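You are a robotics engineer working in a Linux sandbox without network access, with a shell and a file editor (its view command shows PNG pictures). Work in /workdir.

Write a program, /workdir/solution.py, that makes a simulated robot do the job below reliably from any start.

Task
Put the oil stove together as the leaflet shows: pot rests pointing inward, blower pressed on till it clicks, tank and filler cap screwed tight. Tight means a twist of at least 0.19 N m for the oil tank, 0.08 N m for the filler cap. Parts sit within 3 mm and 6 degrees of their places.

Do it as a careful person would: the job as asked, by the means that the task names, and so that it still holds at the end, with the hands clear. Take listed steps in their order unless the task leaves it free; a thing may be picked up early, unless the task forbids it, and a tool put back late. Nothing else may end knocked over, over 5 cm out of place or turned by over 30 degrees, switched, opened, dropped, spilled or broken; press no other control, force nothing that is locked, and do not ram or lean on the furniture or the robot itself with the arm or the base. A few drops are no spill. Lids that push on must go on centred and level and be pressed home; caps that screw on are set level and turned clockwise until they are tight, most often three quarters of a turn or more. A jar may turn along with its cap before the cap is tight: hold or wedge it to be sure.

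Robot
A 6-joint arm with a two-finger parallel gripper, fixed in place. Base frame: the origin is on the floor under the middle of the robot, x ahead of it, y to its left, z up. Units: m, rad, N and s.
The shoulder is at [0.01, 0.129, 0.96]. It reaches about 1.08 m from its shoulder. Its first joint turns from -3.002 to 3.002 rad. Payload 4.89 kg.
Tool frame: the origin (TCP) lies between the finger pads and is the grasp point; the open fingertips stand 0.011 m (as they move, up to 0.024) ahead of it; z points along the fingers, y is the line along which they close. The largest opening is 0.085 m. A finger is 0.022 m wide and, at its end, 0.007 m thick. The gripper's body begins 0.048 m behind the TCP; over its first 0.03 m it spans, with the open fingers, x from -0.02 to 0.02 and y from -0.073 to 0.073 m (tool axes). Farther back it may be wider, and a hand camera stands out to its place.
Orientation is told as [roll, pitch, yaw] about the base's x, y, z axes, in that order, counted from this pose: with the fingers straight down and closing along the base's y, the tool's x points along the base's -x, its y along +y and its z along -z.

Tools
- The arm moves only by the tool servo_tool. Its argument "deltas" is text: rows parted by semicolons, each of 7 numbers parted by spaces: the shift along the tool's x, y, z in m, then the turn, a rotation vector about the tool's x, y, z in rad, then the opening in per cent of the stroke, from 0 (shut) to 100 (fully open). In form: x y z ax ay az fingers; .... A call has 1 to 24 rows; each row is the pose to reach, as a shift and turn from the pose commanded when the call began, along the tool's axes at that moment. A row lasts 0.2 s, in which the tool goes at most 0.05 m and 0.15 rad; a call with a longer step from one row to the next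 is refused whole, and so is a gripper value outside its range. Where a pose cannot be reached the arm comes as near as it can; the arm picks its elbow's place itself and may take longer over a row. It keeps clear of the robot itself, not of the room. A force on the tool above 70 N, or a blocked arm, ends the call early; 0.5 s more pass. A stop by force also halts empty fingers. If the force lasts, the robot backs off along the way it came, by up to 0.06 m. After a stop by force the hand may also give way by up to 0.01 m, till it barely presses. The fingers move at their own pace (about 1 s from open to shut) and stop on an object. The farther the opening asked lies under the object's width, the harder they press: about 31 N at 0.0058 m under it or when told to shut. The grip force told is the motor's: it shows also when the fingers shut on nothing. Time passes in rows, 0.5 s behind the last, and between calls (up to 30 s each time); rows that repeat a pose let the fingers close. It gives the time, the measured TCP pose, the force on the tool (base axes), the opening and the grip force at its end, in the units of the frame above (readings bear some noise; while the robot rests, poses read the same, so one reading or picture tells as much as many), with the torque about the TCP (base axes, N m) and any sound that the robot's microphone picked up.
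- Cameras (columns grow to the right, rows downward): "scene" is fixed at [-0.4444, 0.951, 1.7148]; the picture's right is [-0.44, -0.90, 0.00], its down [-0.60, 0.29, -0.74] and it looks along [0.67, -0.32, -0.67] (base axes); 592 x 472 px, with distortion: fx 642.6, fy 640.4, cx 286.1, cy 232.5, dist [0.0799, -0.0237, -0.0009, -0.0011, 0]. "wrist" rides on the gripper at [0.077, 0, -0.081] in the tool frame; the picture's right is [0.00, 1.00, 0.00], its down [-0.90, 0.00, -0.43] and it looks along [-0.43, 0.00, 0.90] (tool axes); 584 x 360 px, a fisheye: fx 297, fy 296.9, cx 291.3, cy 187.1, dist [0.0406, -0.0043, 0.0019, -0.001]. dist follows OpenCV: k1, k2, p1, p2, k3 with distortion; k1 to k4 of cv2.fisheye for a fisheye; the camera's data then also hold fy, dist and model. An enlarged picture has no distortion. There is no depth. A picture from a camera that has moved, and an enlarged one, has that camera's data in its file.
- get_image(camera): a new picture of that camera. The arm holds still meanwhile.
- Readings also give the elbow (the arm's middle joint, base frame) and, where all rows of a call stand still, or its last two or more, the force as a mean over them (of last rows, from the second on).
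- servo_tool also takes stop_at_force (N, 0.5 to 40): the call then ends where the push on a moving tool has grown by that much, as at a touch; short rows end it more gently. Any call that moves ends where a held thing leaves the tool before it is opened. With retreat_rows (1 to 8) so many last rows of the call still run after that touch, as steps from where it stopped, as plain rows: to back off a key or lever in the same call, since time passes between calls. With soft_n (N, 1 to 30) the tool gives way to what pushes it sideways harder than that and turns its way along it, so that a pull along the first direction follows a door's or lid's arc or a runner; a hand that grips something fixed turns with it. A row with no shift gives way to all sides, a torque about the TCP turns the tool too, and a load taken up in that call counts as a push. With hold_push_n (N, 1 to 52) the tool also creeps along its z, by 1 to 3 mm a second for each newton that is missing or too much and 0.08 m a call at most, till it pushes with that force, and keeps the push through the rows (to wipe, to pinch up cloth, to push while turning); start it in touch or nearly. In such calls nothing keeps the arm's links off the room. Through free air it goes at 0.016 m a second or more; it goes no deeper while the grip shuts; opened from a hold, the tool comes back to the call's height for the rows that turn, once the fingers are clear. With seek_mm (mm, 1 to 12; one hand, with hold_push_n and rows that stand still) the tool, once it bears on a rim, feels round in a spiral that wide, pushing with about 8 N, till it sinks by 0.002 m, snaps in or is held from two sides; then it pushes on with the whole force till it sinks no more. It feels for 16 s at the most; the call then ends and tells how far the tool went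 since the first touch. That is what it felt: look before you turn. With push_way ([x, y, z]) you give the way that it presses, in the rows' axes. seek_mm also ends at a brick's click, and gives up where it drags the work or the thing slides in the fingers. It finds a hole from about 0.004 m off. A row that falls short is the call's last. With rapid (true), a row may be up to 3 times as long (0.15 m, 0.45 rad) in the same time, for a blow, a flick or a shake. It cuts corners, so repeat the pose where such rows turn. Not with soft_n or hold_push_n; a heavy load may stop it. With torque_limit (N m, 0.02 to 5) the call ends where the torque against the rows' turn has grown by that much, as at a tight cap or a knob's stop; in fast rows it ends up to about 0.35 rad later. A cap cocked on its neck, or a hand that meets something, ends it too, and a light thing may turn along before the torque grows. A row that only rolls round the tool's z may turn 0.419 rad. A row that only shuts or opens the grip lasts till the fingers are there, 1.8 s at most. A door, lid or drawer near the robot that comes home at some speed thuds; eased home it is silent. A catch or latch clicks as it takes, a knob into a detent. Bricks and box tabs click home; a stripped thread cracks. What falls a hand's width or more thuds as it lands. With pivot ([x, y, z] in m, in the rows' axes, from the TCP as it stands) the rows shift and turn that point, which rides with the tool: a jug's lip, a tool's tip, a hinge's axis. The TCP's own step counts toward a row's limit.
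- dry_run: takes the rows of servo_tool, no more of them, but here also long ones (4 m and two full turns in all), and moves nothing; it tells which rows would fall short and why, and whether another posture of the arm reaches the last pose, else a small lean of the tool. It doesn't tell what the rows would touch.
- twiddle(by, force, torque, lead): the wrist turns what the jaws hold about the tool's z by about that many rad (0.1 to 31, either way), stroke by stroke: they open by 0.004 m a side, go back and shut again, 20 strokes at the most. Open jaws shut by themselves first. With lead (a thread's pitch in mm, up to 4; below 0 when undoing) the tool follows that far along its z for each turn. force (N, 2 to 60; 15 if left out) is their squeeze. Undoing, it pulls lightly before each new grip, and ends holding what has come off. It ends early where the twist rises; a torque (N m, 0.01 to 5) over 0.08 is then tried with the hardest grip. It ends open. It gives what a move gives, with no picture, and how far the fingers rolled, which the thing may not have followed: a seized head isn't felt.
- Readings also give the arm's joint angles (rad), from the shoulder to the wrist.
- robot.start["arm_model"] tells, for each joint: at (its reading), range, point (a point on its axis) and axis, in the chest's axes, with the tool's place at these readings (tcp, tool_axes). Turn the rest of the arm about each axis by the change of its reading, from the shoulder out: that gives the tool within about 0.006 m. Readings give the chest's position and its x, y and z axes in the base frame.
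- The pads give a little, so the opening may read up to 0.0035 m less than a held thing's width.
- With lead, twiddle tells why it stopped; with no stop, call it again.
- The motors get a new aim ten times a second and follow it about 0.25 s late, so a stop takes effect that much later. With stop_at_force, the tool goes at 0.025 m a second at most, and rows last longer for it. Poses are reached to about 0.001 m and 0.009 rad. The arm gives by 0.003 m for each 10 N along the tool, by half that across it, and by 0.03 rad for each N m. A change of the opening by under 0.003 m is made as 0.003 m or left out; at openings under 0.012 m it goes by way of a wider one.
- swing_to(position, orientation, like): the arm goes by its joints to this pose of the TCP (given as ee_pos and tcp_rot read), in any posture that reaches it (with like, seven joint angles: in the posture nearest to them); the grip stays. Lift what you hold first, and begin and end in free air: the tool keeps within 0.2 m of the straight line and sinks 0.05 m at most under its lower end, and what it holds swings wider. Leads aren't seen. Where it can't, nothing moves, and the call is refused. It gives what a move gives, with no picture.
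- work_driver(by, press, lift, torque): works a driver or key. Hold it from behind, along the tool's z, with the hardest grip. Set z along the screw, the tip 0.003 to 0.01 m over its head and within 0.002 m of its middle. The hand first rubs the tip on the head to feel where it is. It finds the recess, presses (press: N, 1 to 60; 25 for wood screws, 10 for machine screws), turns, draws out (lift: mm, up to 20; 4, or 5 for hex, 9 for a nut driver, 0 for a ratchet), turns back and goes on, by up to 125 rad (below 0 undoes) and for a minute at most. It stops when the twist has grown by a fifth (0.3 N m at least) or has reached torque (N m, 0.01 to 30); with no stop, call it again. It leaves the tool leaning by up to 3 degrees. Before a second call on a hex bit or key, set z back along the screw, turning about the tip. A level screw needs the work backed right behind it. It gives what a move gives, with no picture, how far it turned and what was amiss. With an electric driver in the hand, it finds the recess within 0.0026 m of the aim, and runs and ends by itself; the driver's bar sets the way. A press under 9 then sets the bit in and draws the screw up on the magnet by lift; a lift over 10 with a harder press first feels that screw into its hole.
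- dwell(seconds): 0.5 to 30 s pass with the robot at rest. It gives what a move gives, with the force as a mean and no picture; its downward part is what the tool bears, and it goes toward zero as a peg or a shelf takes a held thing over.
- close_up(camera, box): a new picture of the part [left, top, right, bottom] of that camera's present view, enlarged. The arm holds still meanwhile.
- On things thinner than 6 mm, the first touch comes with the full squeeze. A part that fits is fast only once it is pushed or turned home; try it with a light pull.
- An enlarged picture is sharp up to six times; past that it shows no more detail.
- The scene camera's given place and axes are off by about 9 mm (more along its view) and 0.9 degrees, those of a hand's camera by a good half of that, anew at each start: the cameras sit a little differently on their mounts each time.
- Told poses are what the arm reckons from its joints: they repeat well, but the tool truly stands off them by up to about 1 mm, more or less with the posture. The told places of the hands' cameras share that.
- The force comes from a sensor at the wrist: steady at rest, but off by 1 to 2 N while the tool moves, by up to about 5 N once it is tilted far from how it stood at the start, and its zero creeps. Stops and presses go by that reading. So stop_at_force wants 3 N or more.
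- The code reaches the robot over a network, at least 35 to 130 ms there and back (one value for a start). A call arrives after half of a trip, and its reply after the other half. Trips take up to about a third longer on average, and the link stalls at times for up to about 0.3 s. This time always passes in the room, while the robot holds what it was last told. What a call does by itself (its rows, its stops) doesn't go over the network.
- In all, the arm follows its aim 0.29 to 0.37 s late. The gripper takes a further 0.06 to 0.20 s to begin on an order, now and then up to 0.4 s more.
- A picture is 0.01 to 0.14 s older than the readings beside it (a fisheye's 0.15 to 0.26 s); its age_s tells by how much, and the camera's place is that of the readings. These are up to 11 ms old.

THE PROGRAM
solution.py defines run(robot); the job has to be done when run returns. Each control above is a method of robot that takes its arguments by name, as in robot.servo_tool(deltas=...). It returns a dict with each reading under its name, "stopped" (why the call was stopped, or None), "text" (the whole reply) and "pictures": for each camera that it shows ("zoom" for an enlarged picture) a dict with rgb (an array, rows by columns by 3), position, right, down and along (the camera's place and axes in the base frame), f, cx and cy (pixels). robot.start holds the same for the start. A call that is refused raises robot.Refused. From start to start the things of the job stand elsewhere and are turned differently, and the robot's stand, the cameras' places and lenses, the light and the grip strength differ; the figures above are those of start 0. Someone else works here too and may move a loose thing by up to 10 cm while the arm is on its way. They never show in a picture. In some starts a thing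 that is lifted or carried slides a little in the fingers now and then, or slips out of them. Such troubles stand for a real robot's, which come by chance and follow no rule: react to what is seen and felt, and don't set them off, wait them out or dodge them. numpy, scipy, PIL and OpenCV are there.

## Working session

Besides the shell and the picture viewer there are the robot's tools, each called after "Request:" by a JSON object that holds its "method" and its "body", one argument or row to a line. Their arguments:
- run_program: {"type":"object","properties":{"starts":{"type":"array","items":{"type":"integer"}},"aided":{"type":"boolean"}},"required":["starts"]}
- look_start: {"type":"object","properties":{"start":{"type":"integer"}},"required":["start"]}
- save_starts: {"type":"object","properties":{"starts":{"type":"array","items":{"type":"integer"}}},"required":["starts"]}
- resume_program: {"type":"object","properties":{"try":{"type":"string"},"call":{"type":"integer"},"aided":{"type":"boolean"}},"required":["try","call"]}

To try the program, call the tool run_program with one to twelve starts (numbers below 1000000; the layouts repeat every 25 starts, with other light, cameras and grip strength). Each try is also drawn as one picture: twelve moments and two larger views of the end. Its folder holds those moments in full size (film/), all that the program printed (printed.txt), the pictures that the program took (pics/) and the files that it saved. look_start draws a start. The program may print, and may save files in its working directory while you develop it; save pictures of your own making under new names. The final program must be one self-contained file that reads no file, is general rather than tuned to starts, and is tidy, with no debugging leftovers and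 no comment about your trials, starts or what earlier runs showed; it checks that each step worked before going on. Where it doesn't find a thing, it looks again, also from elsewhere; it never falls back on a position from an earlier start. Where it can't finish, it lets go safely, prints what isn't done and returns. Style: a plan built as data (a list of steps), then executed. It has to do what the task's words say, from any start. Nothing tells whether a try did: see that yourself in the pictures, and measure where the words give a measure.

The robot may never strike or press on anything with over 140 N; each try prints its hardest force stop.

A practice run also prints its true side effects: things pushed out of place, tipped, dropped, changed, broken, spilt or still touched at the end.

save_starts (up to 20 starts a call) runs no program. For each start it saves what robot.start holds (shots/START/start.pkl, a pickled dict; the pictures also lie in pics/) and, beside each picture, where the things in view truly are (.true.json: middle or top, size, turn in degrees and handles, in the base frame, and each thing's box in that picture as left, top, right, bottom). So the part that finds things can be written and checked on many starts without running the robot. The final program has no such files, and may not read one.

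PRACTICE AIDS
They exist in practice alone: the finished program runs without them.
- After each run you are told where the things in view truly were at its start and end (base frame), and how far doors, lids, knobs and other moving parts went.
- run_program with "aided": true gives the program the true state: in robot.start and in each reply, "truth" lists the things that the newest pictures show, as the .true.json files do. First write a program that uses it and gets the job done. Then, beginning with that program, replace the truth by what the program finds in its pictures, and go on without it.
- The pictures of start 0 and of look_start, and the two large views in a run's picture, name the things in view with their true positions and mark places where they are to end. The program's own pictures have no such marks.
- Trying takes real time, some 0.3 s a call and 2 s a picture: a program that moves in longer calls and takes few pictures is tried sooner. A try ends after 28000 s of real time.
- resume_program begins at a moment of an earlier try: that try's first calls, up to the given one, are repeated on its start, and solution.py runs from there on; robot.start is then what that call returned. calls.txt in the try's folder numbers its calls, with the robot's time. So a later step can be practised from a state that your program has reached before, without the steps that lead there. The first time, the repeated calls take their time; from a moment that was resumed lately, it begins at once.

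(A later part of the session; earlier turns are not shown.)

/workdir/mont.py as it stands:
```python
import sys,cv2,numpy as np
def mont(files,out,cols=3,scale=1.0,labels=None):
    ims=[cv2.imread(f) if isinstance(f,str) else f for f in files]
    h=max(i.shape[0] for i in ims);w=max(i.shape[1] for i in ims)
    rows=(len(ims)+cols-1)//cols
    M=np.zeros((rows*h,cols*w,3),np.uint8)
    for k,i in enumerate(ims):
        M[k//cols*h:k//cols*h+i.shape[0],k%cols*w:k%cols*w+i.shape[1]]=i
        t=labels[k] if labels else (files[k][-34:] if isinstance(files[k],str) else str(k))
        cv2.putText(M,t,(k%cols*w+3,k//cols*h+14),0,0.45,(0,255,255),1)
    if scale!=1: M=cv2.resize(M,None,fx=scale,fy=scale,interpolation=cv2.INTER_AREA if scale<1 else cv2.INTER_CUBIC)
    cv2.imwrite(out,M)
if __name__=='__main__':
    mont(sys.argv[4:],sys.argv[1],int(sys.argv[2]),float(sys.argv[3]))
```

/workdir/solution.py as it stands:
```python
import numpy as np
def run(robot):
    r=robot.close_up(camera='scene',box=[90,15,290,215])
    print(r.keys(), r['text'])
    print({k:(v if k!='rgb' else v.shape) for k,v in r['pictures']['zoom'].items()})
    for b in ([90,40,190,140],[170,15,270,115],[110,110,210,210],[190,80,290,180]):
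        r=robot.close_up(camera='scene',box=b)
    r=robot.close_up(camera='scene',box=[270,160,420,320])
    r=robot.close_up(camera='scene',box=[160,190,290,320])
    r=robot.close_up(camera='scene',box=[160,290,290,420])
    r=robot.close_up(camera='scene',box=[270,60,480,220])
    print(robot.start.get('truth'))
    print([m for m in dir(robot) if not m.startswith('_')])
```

View /workdir/v/a.png

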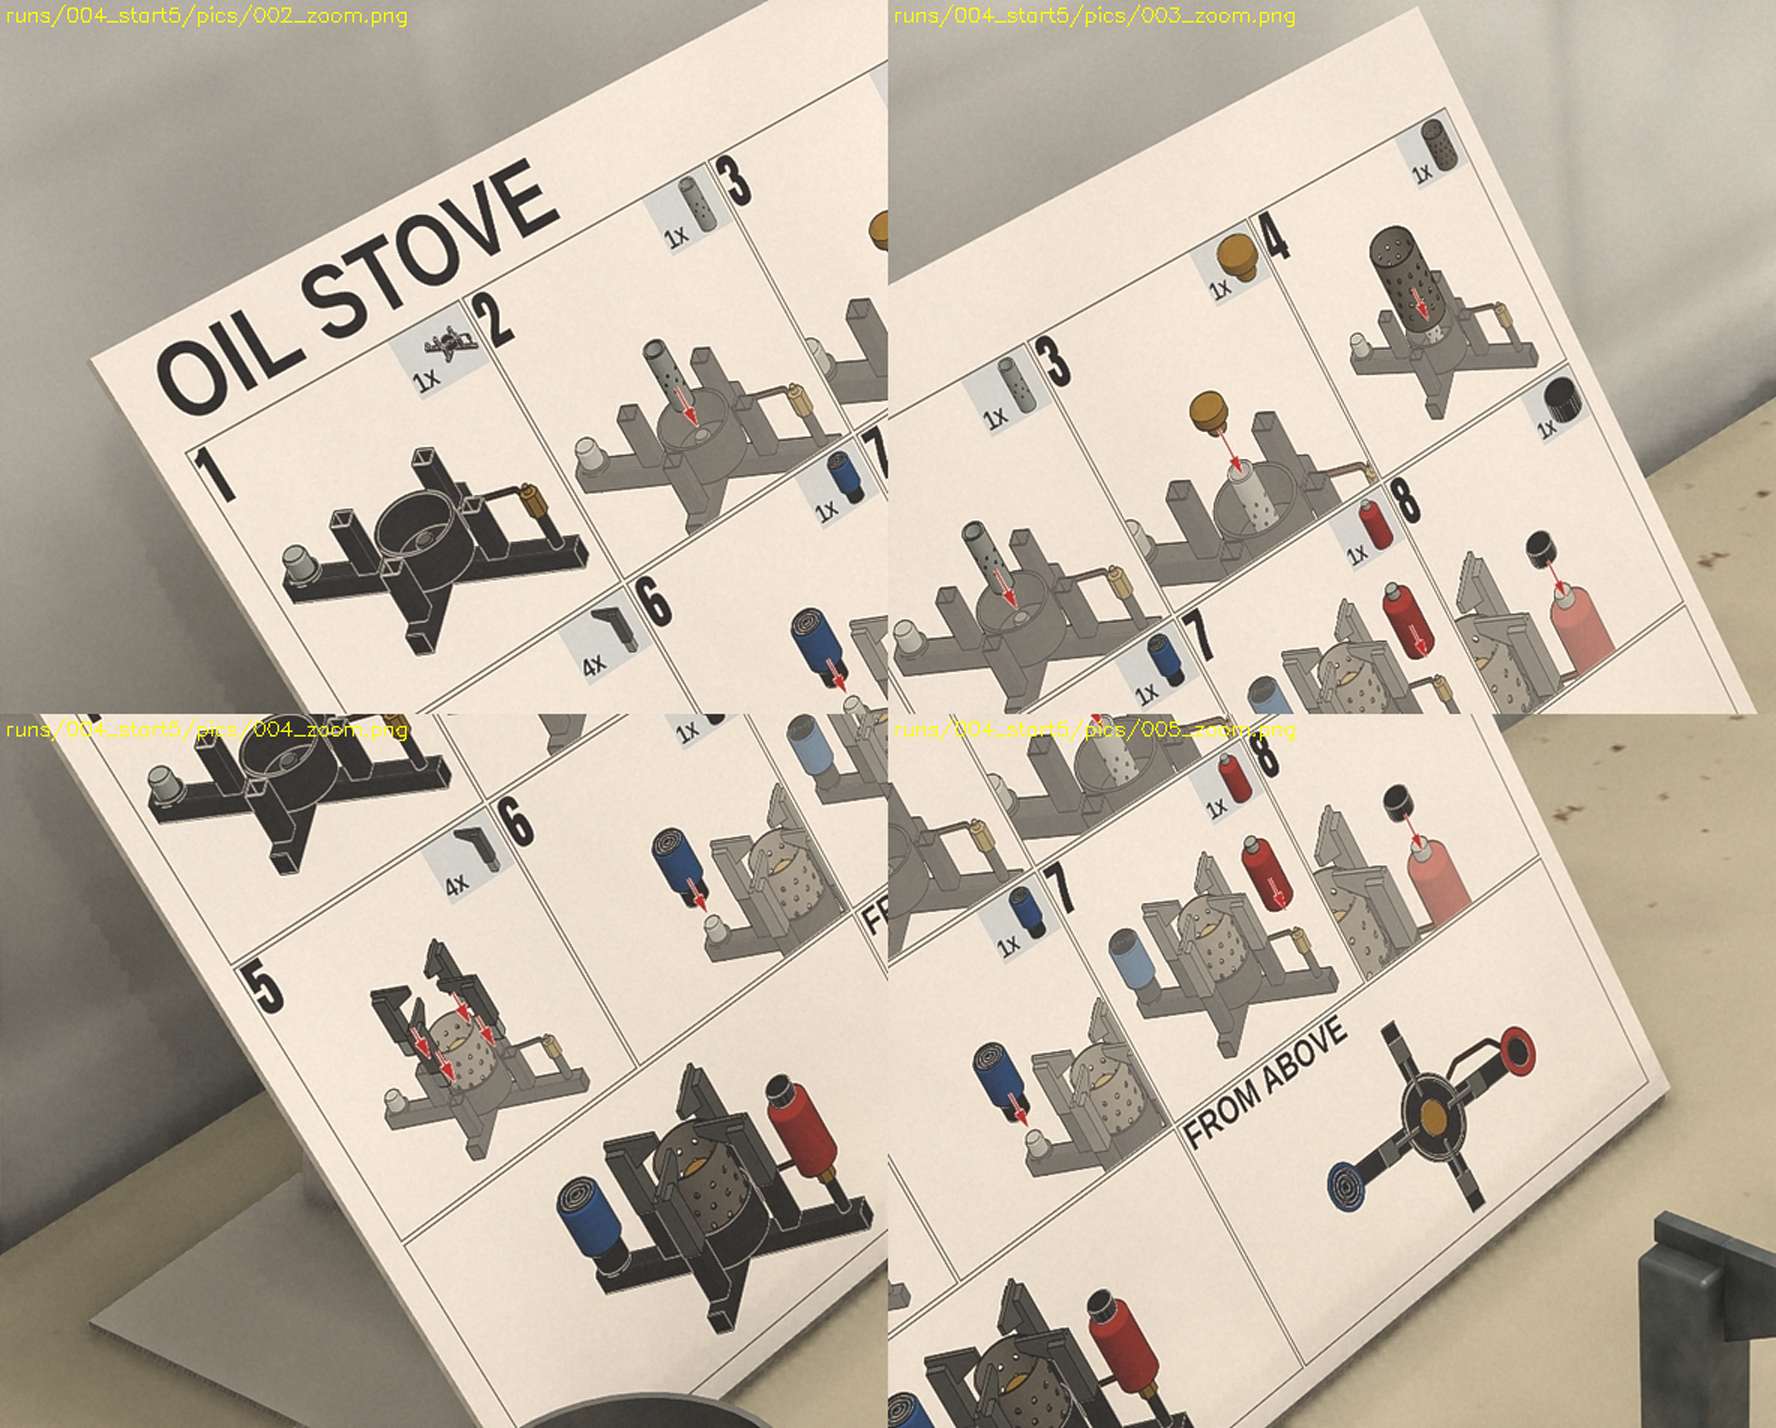

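View /workdir/v/b.png

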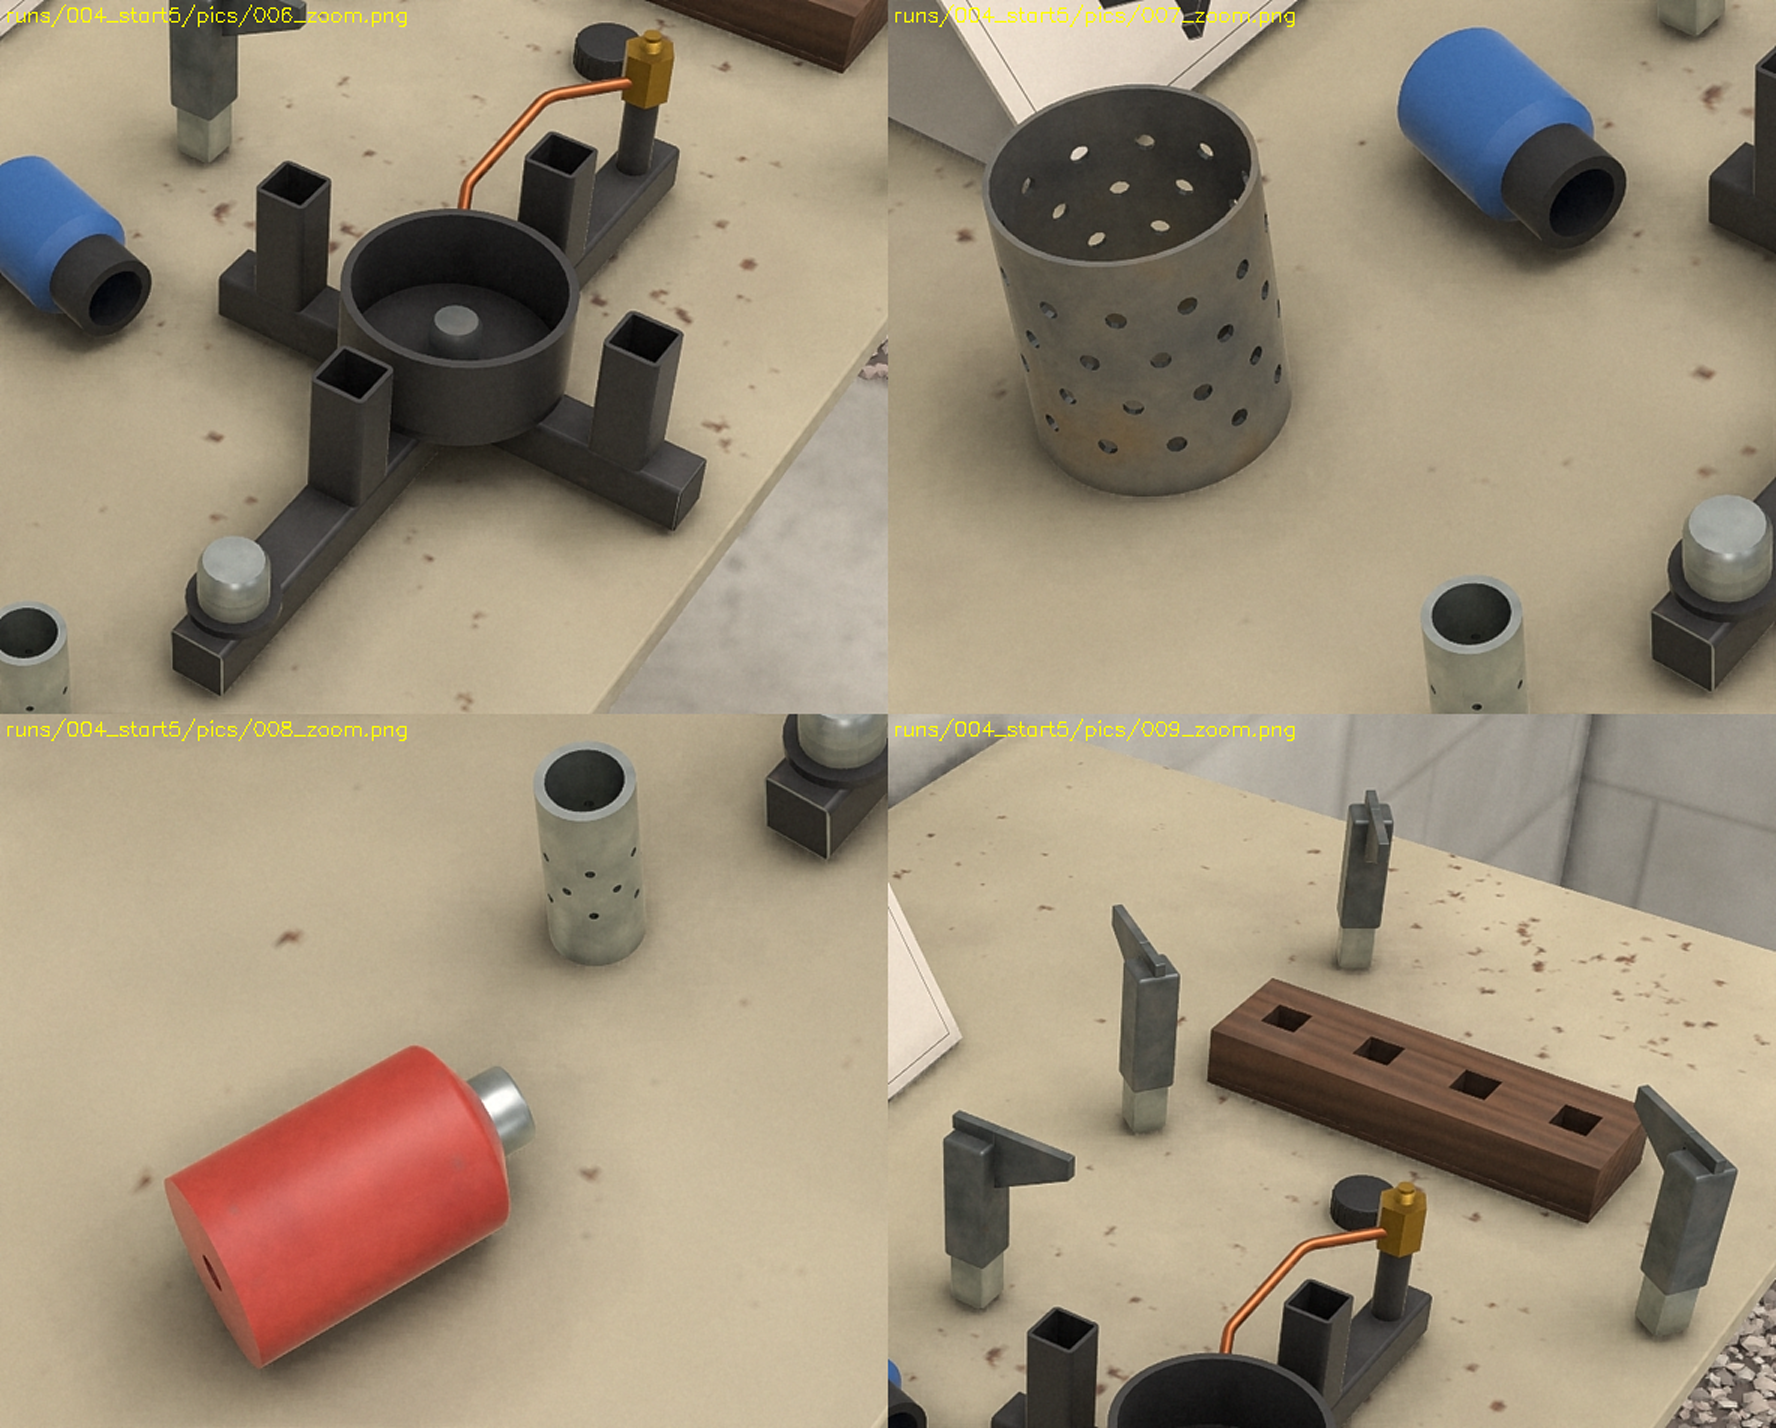

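```bash
cd /workdir; python3 - <<'E'
import json,pickle,numpy as np
from scipy.spatial.transform import Rotation as Ro
np.set_printoptions(precision=4,suppress=True,linewidth=200)
R0=np.diag([-1.,1,-1])
for s in range(25):
    st=pickle.load(open(f'/workdir/shots/{s}/start.pkl','rb'))
    d=json.load(open(f'/workdir/shots/{s}/pics/000_scene.true.json'))['things']
    R=Ro.from_euler('xyz',st['tcp_rot']).as_matrix()@R0
    w=st['pictures']['wrist']
    r=[np.hypot(t['centre'][0]-0.06,t['centre'][1]) for t in d]
    print(s,R.T@(w['position']-st['ee_pos']),R.T@w['along'],w['f'],w['cx'],w['cy'],st['pictures']['scene']['f'],d[0]['foot_top_z'],np.array(st['joint angles']),'r %.2f %.2f'%(min(r),max(r)), st['arm_model']['point'][0])
    if s in (0,9,21): print([t['size'] for t in d])
E
pip list 2>/dev/null | head -50
```

```text
0 [ 0.0771  0.0002 -0.0812] [-0.4304 -0.0003  0.9026] 297.0 291.3 187.1 642.6 [0.74, 0.843] [ 0.37  -0.154  0.     1.923  1.768  1.569  0.37 ] r 0.55 1.02 [0.06, 0.0, 0.0]
[[0.38, 0.23, 0.103], [0.03, 0.029, 0.07], [0.04, 0.04, 0.027], [0.09, 0.09, 0.108], [0.068, 0.025, 0.11], [0.068, 0.025, 0.11], [0.068, 0.025, 0.11], [0.068, 0.025, 0.11], [0.054, 0.054, 0.084], [0.056, 0.056, 0.094], [0.034, 0.034, 0.015]]
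1 [ 0.0768  0.0002 -0.0809] [-0.4298  0.0005  0.9029] 297.0 291.3 187.1 642.6 [0.74, 0.843] [ 0.031 -0.003  0.     1.749  1.744  1.569  0.03 ] r 0.61 1.04 [0.06, 0.0, 0.0]
2 [ 0.0771 -0.0003 -0.0809] [-0.431   0.0006  0.9023] 297.0 291.3 187.1 568.1 [0.74, 0.843] [-0.138  0.124  0.     1.684  1.808  1.573 -0.14 ] r 0.55 0.94 [0.06, 0.0, 0.0]
3 [ 0.0764 -0.0001 -0.0813] [-0.4305  0.001   0.9026] 297.0 291.3 187.1 448.7 [0.74, 0.843] [0.771 0.08  0.    1.641 1.723 1.571 0.771] r 0.57 0.94 [0.06, 0.0, 0.0]
4 [ 0.0769 -0.0004 -0.081 ] [-0.4313  0.0001  0.9022] 297.0 291.3 187.1 495.9 [0.74, 0.843] [0.614 0.136 0.    1.695 1.833 1.571 0.614] r 0.55 0.96 [0.06, 0.0, 0.0]
5 [ 0.0767 -0.0002 -0.081 ] [-0.4299  0.0014  0.9029] 297.0 291.3 187.1 518.1 [0.74, 0.843] [-1.148  0.157  0.     1.616  1.77   1.571 -1.148] r 0.56 0.94 [0.06, 0.0, 0.0]
6 [ 0.0769 -0.0001 -0.0812] [-0.4307 -0.0001  0.9026] 297.0 291.3 187.1 491.2 [0.74, 0.843] [1.014 0.087 0.    1.854 1.943 1.571 1.014] r 0.54 0.94 [0.06, 0.0, 0.0]
7 [ 0.0789 -0.0002 -0.0801] [-0.4295 -0.0009  0.9031] 297.0 291.3 187.1 524.3 [0.74, 0.843] [-2.025  0.744  0.     0.757  1.501  1.571 -2.025] r 0.51 0.95 [0.06, 0.0, 0.0]
8 [ 0.0769  0.     -0.0808] [-0.4309  0.0011  0.9024] 297.0 291.3 187.1 542.0 [0.74, 0.843] [0.41  0.115 0.    1.745 1.862 1.566 0.41 ] r 0.65 1.00 [0.06, 0.0, 0.0]
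9 [ 0.0767  0.0003 -0.0812] [-0.4291 -0.0003  0.9032] 297.0 291.3 187.1 534.8 [0.74, 0.843] [0.155 0.021 0.    1.71  1.733 1.571 0.155] r 0.51 0.85 [0.06, 0.0, 0.0]
[[0.38, 0.23, 0.103], [0.03, 0.029, 0.07], [0.04, 0.04, 0.027], [0.09, 0.09, 0.108], [0.068, 0.025, 0.11], [0.068, 0.025, 0.11], [0.068, 0.025, 0.11], [0.068, 0.025, 0.11], [0.054, 0.054, 0.084], [0.056, 0.056, 0.094], [0.034, 0.034, 0.015], [0.24, 0.07, 0.036]]
10 [ 0.0767  0.0002 -0.0812] [-0.4283  0.0015  0.9037] 297.0 291.3 187.1 455.8 [0.74, 0.843] [-0.885  0.122  0.     1.588  1.712  1.571 -0.885] r 0.43 0.94 [0.06, 0.0, 0.0]
11 [ 0.0771  0.0002 -0.081 ] [-0.4294 -0.0006  0.9031] 297.0 291.3 187.1 467.4 [0.74, 0.843] [ 0.838 -0.26   0.     1.892  1.632  1.571  0.838] r 0.67 1.06 [0.06, 0.0, 0.0]
12 [ 0.077  -0.0001 -0.0809] [-0.4314 -0.0003  0.9021] 297.0 291.3 187.1 476.4 [0.74, 0.843] [-0.677  0.134  0.     1.794  1.927  1.571 -0.677] r 0.50 1.07 [0.06, 0.0, 0.0]
13 [ 0.077   0.0003 -0.0807] [-0.43   -0.0002  0.9028] 297.0 291.3 187.1 419.9 [0.74, 0.843] [0.257 0.047 0.    1.775 1.822 1.571 0.257] r 0.58 1.02 [0.06, 0.0, 0.0]
14 [ 0.077  -0.0001 -0.0809] [-0.4315 -0.0002  0.9022] 297.0 291.3 187.1 627.8 [0.74, 0.843] [0.133 0.049 0.    1.89  1.941 1.571 0.133] r 0.57 0.93 [0.06, 0.0, 0.0]
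15 [ 0.0763 -0.0001 -0.081 ] [-0.4299 -0.0001  0.9029] 297.0 291.3 187.1 439.4 [0.74, 0.843] [-0.014  0.033  0.     1.876  1.911  1.571 -0.016] r 0.60 0.99 [0.06, 0.0, 0.0]
16 [ 0.0769  0.0003 -0.0811] [-0.4307 -0.0012  0.9025] 297.0 291.3 187.1 568.8 [0.74, 0.843] [ 0.112 -0.003  0.     1.721  1.717  1.571  0.112] r 0.50 0.93 [0.06, 0.0, 0.0]
17 [ 0.077   0.     -0.0811] [-0.429  -0.0014  0.9033] 297.0 291.3 187.1 414.5 [0.74, 0.843] [-1.335  0.157  0.     1.571  1.728  1.571 -1.335] r 0.52 0.93 [0.06, 0.0, 0.0]
18 [ 0.0769  0.     -0.0811] [-0.4292  0.0011  0.9033] 297.0 291.3 187.1 453.5 [0.74, 0.843] [0.637 0.038 0.    1.724 1.761 1.571 0.637] r 0.64 0.91 [0.06, 0.0, 0.0]
19 [ 0.0788  0.0001 -0.0803] [-0.4297 -0.0024  0.903 ] 297.0 291.3 187.1 496.2 [0.74, 0.843] [-0.346  0.007  0.     1.815  1.822  1.571 -0.346] r 0.59 0.99 [0.06, 0.0, 0.0]
20 [ 0.0768  0.0001 -0.081 ] [-0.43   -0.0006  0.9029] 297.0 291.3 187.1 478.9 [0.74, 0.843] [ 0.923 -0.002  0.     1.742  1.742  1.571  0.922] r 0.53 0.87 [0.06, 0.0, 0.0]
21 [ 0.0769  0.0003 -0.0806] [-0.43   -0.0021  0.9028] 297.0 291.3 187.1 543.9 [0.74, 0.843] [ 0.867 -0.101  0.     1.948  1.845  1.571  0.867] r 0.57 0.97 [0.06, 0.0, 0.0]
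[[0.38, 0.23, 0.103], [0.03, 0.029, 0.07], [0.04, 0.04, 0.027], [0.09, 0.09, 0.108], [0.068, 0.025, 0.11], [0.068, 0.025, 0.11], [0.068, 0.025, 0.11], [0.068, 0.025, 0.11], [0.054, 0.054, 0.084], [0.056, 0.056, 0.094], [0.034, 0.034, 0.015]]
22 [ 0.077   0.0001 -0.0811] [-0.4312  0.0006  0.9022] 297.0 291.3 187.1 501.0 [0.74, 0.843] [1.162 0.222 0.    1.529 1.751 1.571 1.162] r 0.55 1.04 [0.06, 0.0, 0.0]
23 [ 0.0769  0.     -0.0809] [-0.4312 -0.0003  0.9023] 297.0 291.3 187.1 478.9 [0.74, 0.843] [0.911 0.105 0.    1.819 1.925 1.571 0.911] r 0.52 0.93 [0.06, 0.0, 0.0]
24 [ 0.0771  0.0001 -0.0808] [-0.4315  0.0001  0.9021] 297.0 291.3 187.1 500.8 [0.74, 0.843] [0.703 0.091 0.    1.752 1.841 1.571 0.702] r 0.57 0.88 [0.06, 0.0, 0.0]
```

```bash
cd /workdir; cat > xlib.py <<'E'
import numpy as np, cv2, pickle, time
from scipy.spatial.transform import Rotation as Ro
np.set_printoptions(precision=4,suppress=True,linewidth=200)
R0=np.diag([-1.,1,-1])
def T_(R=np.eye(3),p=(0,0,0)):
    T=np.eye(4);T[:3,:3]=R;T[:3,3]=p;return T
def rot(v): return Ro.from_rotvec(np.array(v,float)).as_matrix()
def down(p,yaw,tilt=0): return T_(rot([0,0,yaw])@rot([0,tilt,0])@R0,p)
inv=np.linalg.inv
class X:
    def __init__(s,robot):
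        s.r=robot;s.take(robot.start);s.cmd=s.T.copy();s.g=100;s.pics=[];s.truth=robot.start.get('truth')
    def take(s,r):
        s.last=r
        if 'ee_pos' in r: s.T=T_(Ro.from_euler('xyz',r['tcp_rot']).as_matrix()@R0,r['ee_pos'])
        if r.get('truth'): s.truth=r['truth']
        return r
    def move(s,T,g=None,step=0.04,astep=0.12,hold=0,**kw):
        if g is not None: s.g=g
        A=s.cmd.copy();D=inv(A)@T;v=Ro.from_matrix(D[:3,:3]).as_rotvec()
        n=max(1,int(np.ceil(max(np.linalg.norm(D[:3,3])/step,np.linalg.norm(v)/astep))))
        P=[A@T_(rot(v*k/n),D[:3,3]*k/n) for k in range(1,n+1)]+[T]*hold
        for i in range(0,len(P),24):
            rows=[]
            for p in P[i:i+24]:
                d=inv(s.cmd)@p
                rows.append(' '.join('%.5f'%x for x in [*d[:3,3],*Ro.from_matrix(d[:3,:3]).as_rotvec(),s.g]))
            r=s.take(s.r.servo_tool(deltas=';'.join(rows),**kw))
            s.cmd=p.copy()
            if r['stopped'] or kw.get('hold_push_n'):
                s.cmd=s.T.copy();break
        return r
    def err(s):
        d=inv(s.cmd)@s.T
        return np.round(d[:3,3]*1000,2),np.round(Ro.from_matrix(d[:3,:3]).as_rotvec(),4)
    def pic(s,cam,tag=''):
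        r=s.take(s.r.get_image(camera=cam));p=r['pictures'][cam];p['tool']=s.T.copy();p['tag']=tag;p['cam']=cam;p['truth']=r.get('truth');s.pics.append(p);return p
    def zoom(s,cam,box,tag=''):
        r=s.take(s.r.close_up(camera=cam,box=[int(round(b)) for b in box]));p=r['pictures']['zoom'];p['tool']=s.T.copy();p['tag']=tag;p['cam']=cam;p['box']=box;p['truth']=r.get('truth');s.pics.append(p);return p
    def save(s): pickle.dump(s.pics,open('pics.pkl','wb'))
    def things(s,name): return [t for t in s.truth if t['name']==name]
E
cat xlib.py > solution.py; cat >> solution.py <<'E'
def run(robot):
    x=X(robot)
    tr=list(x.truth)
    b=x.things('stove base')[0]['centre']
    t=time.time()
    r=x.move(down([b[0]-0.08,b[1],1.0],0));print(r['text'],r.keys(),x.err(),time.time()-t)
    t=time.time();r=robot.dwell(seconds=0.5);x.take(r);print(r['text'],x.err(),time.time()-t)
    t=time.time();p=x.pic('wrist');print(x.last['text'],time.time()-t,{k:v for k,v in p.items() if k not in('rgb','truth')})
    for box in ([0,0,584,360],[146,90,438,270],[0,0,200,120],[400,100,500,300],[280,170,300,190]):
        t=time.time();p=x.zoom('wrist',box);print(x.last['text'],time.time()-t,p['rgb'].shape,{k:v for k,v in p.items() if k not in('rgb','truth','tool')})
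    print(robot.dry_run(deltas='0 0 0.1 0 0 0 100; -0.5 0 0.1 0 0 0 100')['text'])
    print(robot.dry_run(deltas='0 0 0.1 0 0 0 100; -0.5 0 0.1 0 0 0 100').keys())
    for g in (50,30,0,100):
        r=x.move(x.cmd,g);print(g,r['opening'],r['grasp_force'],r['clock'])
        x.pic('wrist')
    x.save()
E
```

```text
(no output)
```

Request:
{"method": "run_program", "body": {
  "starts": [5],
  "aided": true
}}

```text
start 5: the program ran to its end; ended at 12 s after 18 calls; force stops 0; side effects: none; picture: runs/005_start5/film.png
truly, at the start (base frame, m): stove base middle [0.615, -0.1, 0.791], turned -90.0 degrees; air riser middle [0.646, 0.15, 0.775], turned -110.0 degrees; brass burner head middle [0.854, 0.292, 0.753], turned -76.0 degrees; flame sleeve middle [0.834, 0.097, 0.794], turned 23.0 degrees; pot rest middle [0.841, -0.38, 0.795], turned 143.0 degrees; pot rest middle [0.529, -0.38, 0.795], turned 146.0 degrees; pot rest middle [0.787, -0.184, 0.795], turned 1.0 degrees; pot rest middle [0.801, -0.576, 0.795], turned -55.0 degrees; battery blower middle [0.799, -0.06, 0.767], turned -17.0 degrees; oil tank middle [0.628, 0.271, 0.768], turned -109.0 degrees; filler cap middle [0.68, -0.362, 0.747], turned -10.0 degrees; pot rest block middle [0.697, -0.46, 0.758], turned 0.0 degrees
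truly, at the end (base frame, m): stove base middle [0.615, -0.1, 0.791], turned -90.0 degrees; air riser middle [0.646, 0.15, 0.775], turned -110.0 degrees; brass burner head middle [0.854, 0.292, 0.753], turned -76.0 degrees; flame sleeve middle [0.834, 0.097, 0.794], turned 23.0 degrees; pot rest middle [0.841, -0.38, 0.795], turned 143.0 degrees; pot rest middle [0.529, -0.38, 0.795], turned 146.0 degrees; pot rest middle [0.787, -0.184, 0.795], turned 1.0 degrees; pot rest middle [0.801, -0.576, 0.795], turned -55.0 degrees; battery blower middle [0.799, -0.06, 0.767], turned -17.0 degrees; oil tank middle [0.628, 0.271, 0.768], turned -109.0 degrees; filler cap middle [0.68, -0.362, 0.747], turned -10.0 degrees
0.9032]), 'f': 297.0, 'cx': 291.3, 'cy': 187.1, 'fy': 296.9, 'dist': array([ 0.0406, -0.0043,  0.0019, -0.001 ]), 'model': 'fisheye', 'age_s': 0.231, 'tool': array([[-1.    ,  0.    , -0.002 ,  0.5346],
       [ 0.    ,  1.    ,  0.002 , -0.0999],
       [ 0.002 ,  0.002 , -1.    ,  0.9998],
       [ 0.    ,  0.    ,  0.    ,  1.    ]]), 'tag': '', 'cam': 'wrist'}
0.57 times; it has an f, cx and cy of its own 1.4607763290405273 (584, 584, 3) {'position': array([ 0.4581, -0.1001,  1.0806]), 'right': array([-0.0008,  1.    ,  0.0013]), 'down': array([0.9032, 0.0002, 0.4292]), 'along': array([ 0.4291,  0.0015, -0.9032]), 'f': 169.1, 'cx': 290.3, 'cy': 301.8, 'age_s': 0.218, 'tag': '', 'cam': 'wrist', 'box': [0, 0, 584, 360]}
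1.79 times; it has an f, cx and cy of its own 1.2847254276275635 (584, 584, 3) {'position': array([ 0.4581, -0.1001,  1.0806]), 'right': array([-0.0009,  1.    ,  0.0013]), 'down': array([0.9032, 0.0002, 0.4292]), 'along': array([ 0.4291,  0.0015, -0.9032]), 'f': 532.2, 'cx': 290.2, 'cy': 306.9, 'age_s': 0.225, 'tag': '', 'cam': 'wrist', 'box': [146, 90, 438, 270]}
1.41 times; it has an f, cx and cy of its own 1.249814510345459 (584, 584, 3) {'position': array([ 0.4581, -0.1001,  1.0806]), 'right': array([-0.0009,  1.    ,  0.0013]), 'down': array([0.9032, 0.0002, 0.4292]), 'along': array([ 0.4291,  0.0015, -0.9032]), 'f': 418.2, 'cx': 718.1, 'cy': 571.9, 'age_s': 0.223, 'tag': '', 'cam': 'wrist', 'box': [0, 0, 200, 120]}
2.38 times; it has an f, cx and cy of its own 1.2844738960266113 (584, 584, 3) {'position': array([ 0.4581, -0.1001,  1.0806]), 'right': array([-0.0009,  1.    ,  0.0013]), 'down': array([0.9032, 0.0002, 0.4292]), 'along': array([ 0.4291,  0.0015, -0.9032]), 'f': 706.2, 'cx': -150.4, 'cy': 250.9, 'age_s': 0.22, 'tag': '', 'cam': 'wrist', 'box': [400, 100, 500, 300]}
7.34 times; it has an f, cx and cy of its own 1.4169378280639648 (584, 584, 3) {'position': array([ 0.4581, -0.1001,  1.0805]), 'right': array([-0.0009,  1.    ,  0.0013]), 'down': array([0.9032, 0.0002, 0.4292]), 'along': array([ 0.4291,  0.0015, -0.9032]), 'f': 2178.6, 'cx': 301.1, 'cy': 343.9, 'age_s': 0.227, 'tag': '', 'cam': 'wrist', 'box': [280, 170, 300, 190]}
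would fall short: row 2 (row 2: joint 3 at its end (1 is at the shoulder); short by 0.072 m and 0.0 rad; no clear posture reaches the last pose from here)
dict_keys(['stopped', 'text', 'would fall short', 'truth', 'pictures'])
50 0.0428 0.0 6.6
30 0.026 0.1 8.2
0 0.0 23.2 9.9
100 0.0853 0.1 12.3
```

```bash
cd /workdir; head -c 2500 runs/005_start5/printed.txt; ls runs/005_start5 runs/005_start5/pics | head -40; pip list 2>&1 | head; python3 -c "import torch" ; python3 -c "import matplotlib"; python3 -c "import mujoco"; P=runs/005_start5/pics; python3 mont.py v/a.png 3 1 $P/001_wrist.png $P/009_wrist.png $P/010_wrist.png $P/002_zoom.png $P/003_zoom.png $P/004_zoom.png
```

```text
clock: 2.8
ee_pos: [0.5345, -0.0996, 0.9996]
tcp_rot: [-0.002, 0.004, 0.0]
ft_force: [0.3, 0.1, -0.2]
wrist_torque: [0.02, 0.03, 0.0]
opening: 0.0853
grasp_force: 0.0
joint angles: [-0.485, 0.005, 0.0, 1.941, 1.943, 1.574, -0.485]
elbow: [0.065, 0.005, 1.385]
joints allow a turn about the tool's z of: [3.491, -2.443]
chest position: [-0.0, 0.0001, 0.96]
chest axes: [[1.0, 0.0001, 0.0], [-0.0001, 1.0, 0.0], [0.0, 0.0, 1.0]] dict_keys(['stopped', 'text', 'clock', 'ee_pos', 'tcp_rot', 'ft_force', 'wrist_torque', 'opening', 'grasp_force', 'joint angles', 'elbow', "joints allow a turn about the tool's z of", 'chest position', 'chest axes', 'truth', 'pictures']) (array([0.5, 0.4, 0.4]), array([ 0.002,  0.004, -0.   ])) 1.9930319786071777
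clock: 3.9
ee_pos: [0.5346, -0.0999, 0.9998]
tcp_rot: [0.002, 0.002, 0.0]
ft_force: [0.1, -0.1, -0.2]
mean force: [0.02, -0.16, -0.1]
wrist_torque: [0.01, 0.0, 0.01]
opening: 0.0853
grasp_force: 0.0
joint angles: [-0.487, 0.003, 0.0, 1.941, 1.943, 1.571, -0.489]
elbow: [0.065, 0.005, 1.385]
chest position: [-0.0, 0.0001, 0.96]
chest axes: [[1.0, 0.0, 0.0], [0.0, 1.0, 0.0], [0.0, 0.0, 1.0]] (array([0.4, 0.1, 0.2]), array([-0.002,  0.002,  0.   ])) 0.81162428855896
taken 1.9642133712768555 {'position': array([ 0.4581, -0.1001,  1.0806]), 'right': array([-0.0008,  1.    ,  0.0013]), 'down': array([0.9032, 0.0002, 0.4292]), 'along': array([ 0.4291,  0.0015, -0.9032]), 'f': 297.0, 'cx': 291.3, 'cy': 187.1, 'fy': 296.9, 'dist': array([ 0.0406, -0.0043,  0.0019, -0.001 ]), 'model': 'fisheye', 'age_s': 0.231, 'tool': array([[-1.    ,  0.    , -0.002 ,  0.5346],
       [ 0.    ,  1.    ,  0.002 , -0.0999],
       [ 0.002 ,  0.002 , -1.    ,  0.9998],
       [ 0.    ,  0.    ,  0.    ,  1.    ]]), 'tag': '', 'cam': 'wrist'}
0.57 times; it has an f, cx and cy of its own 1.4607763290405273 (584, 584, 3) {'position': array([ 0.4581, -0.1001,  1.0806]), 'right': array([-0.0008,  1.    ,  0.0013]), 'down': array([0.9032, 0.0002, 0.4292]), 'along': array([ 0.4291,  0.0015, -0.9032]), 'f': 169.1, 'cx': 290.3, 'cy': 301.8, 'age_s': 0.218, 'tag': '', 'cam': 'wrist', 'box': [0, 0, 584, 360]}
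1.79 times; it has an f, cx and cy of its own 1.2847254276275635 (584, 584, 3) {'position': array([ 0.4581, -0.1001,  1.0806]), 'right': array([-0.0009,  1.    ,  0.0013]), 'down': array([0.9032, 0.0002, 0.4292]), 'along': array([ 0.4291,  0.0015, -0.9032]), 'f': 532.2, 'cx': 290.2, 'cy': 306.9, 'age_s': 0.225, 'tag': '', 'cam': 'wrist', 'box': [146, 90, 438, 2runs/005_start5:
calls.txt
film
film.png
pics
pics.pkl
printed.txt
solution.py

runs/005_start5/pics:
000_scene.json
000_scene.png
000_wrist.json
000_wrist.png
003_wrist.json
003_wrist.png
004_zoom.json
004_zoom.png
005_zoom.json
005_zoom.png
006_zoom.json
006_zoom.png
007_zoom.json
007_zoom.png
008_zoom.json
008_zoom.png
013_wrist.json
013_wrist.png
015_wrist.json
015_wrist.png
017_wrist.json
017_wrist.png
020_wrist.json
020_wrist.png
bash: line 20: pip: command not foundTraceback (most recent call last):
  File "<string>", line 1, in <module>
    import torch
ModuleNotFoundError: No module named 'torch'
Traceback (most recent call last):
  File "<string>", line 1, in <module>
    import matplotlib
ModuleNotFoundError: No module named 'matplotlib'
[ WARN:0@0.016] global loadsave.cpp:275 findDecoder imread_('runs/005_start5/pics/001_wrist.png'): can't open/read file: check file path/integrity
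[ WARN:0@0.016] global loadsave.cpp:275 findDecoder imread_('runs/005_start5/pics/009_wrist.png'): can't open/read file: check file path/integrity
[ WARN:0@0.016] global loadsave.cpp:275 findDecoder imread_('runs/005_start5/pics/010_wrist.png'): can't open/read file: check file path/integrity
[ WARN:0@0.016] global loadsave.cpp:275 findDecoder imread_('runs/005_start5/pics/002_zoom.png'): can't open/read file: check file path/integrity
[ WARN:0@0.016] global loadsave.cpp:275 findDecoder imread_('runs/005_start5/pics/003_zoom.png'): can't open/read file: check file path/integrity
Traceback (most recent call last):
  File "/workdir/mont.py", line 14, in <module>
    mont(sys.argv[4:],sys.argv[1],int(sys.argv[2]),float(sys.argv[3]))
    ~~~~^^^^^^^^^^^^^^^^^^^^^^^^^^^^^^^^^^^^^^^^^^^^^^^^^^^^^^^^^^^^^^
  File "/workdir/mont.py", line 4, in mont
    h=max(i.shape[0] for i in ims);w=max(i.shape[1] for i in ims)
  File "/workdir/mont.py", line 4, in <genexpr>
    h=max(i.shape[0] for i in ims);w=max(i.shape[1] for i in ims)
          ^^^^^^^
AttributeError: 'NoneType' object has no attribute 'shape'
```

View /workdir/v/a.png

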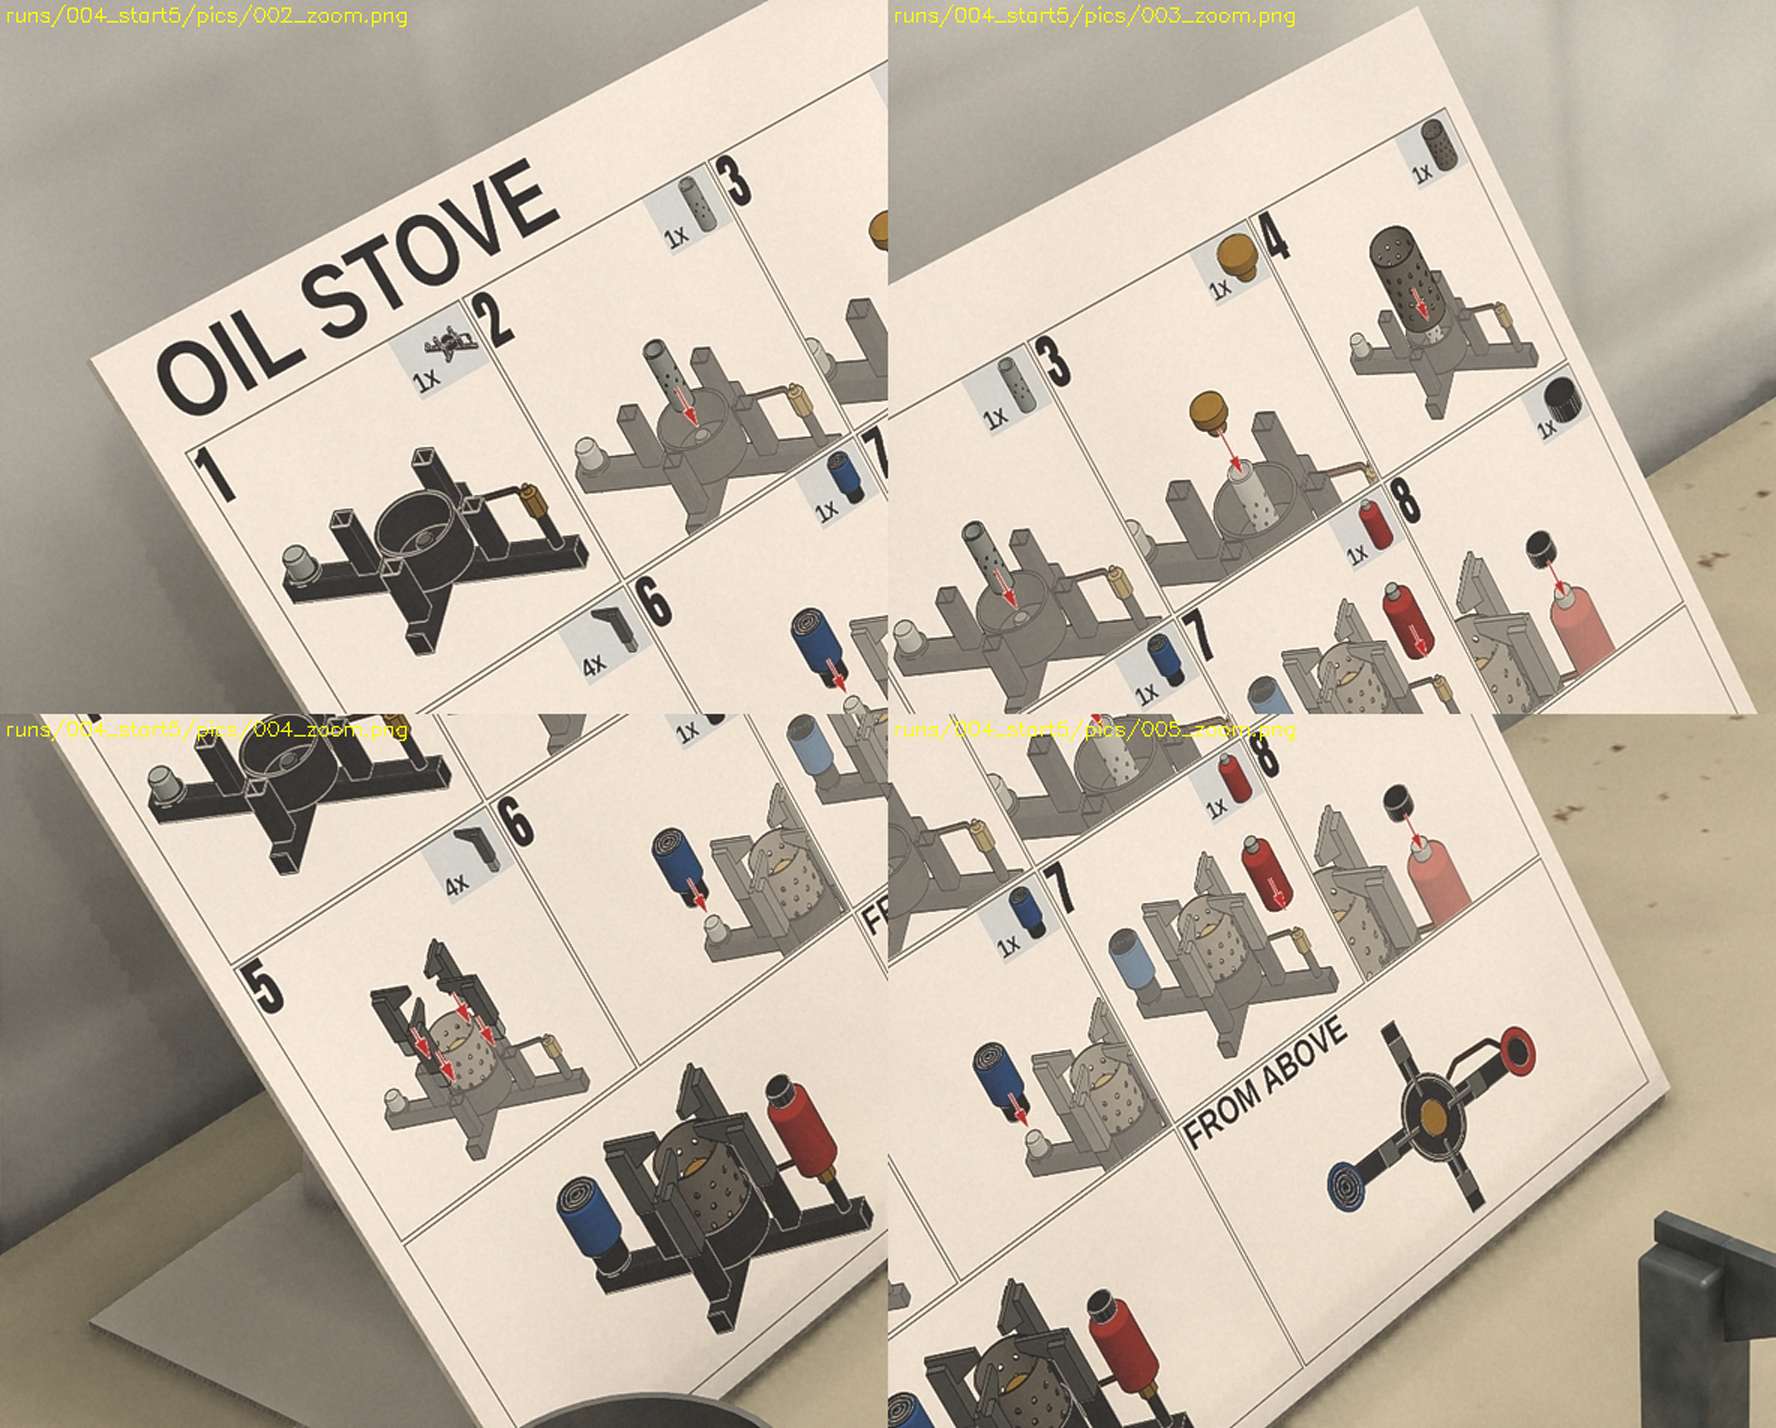

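```bash
cd /workdir; rm v/a.png; P=runs/005_start5/pics; python3 mont.py v/a.png 3 0.85 $P/003_wrist.png $P/015_wrist.png $P/017_wrist.png $P/004_zoom.png $P/005_zoom.png $P/006_zoom.png
```

```text
(no output)
```

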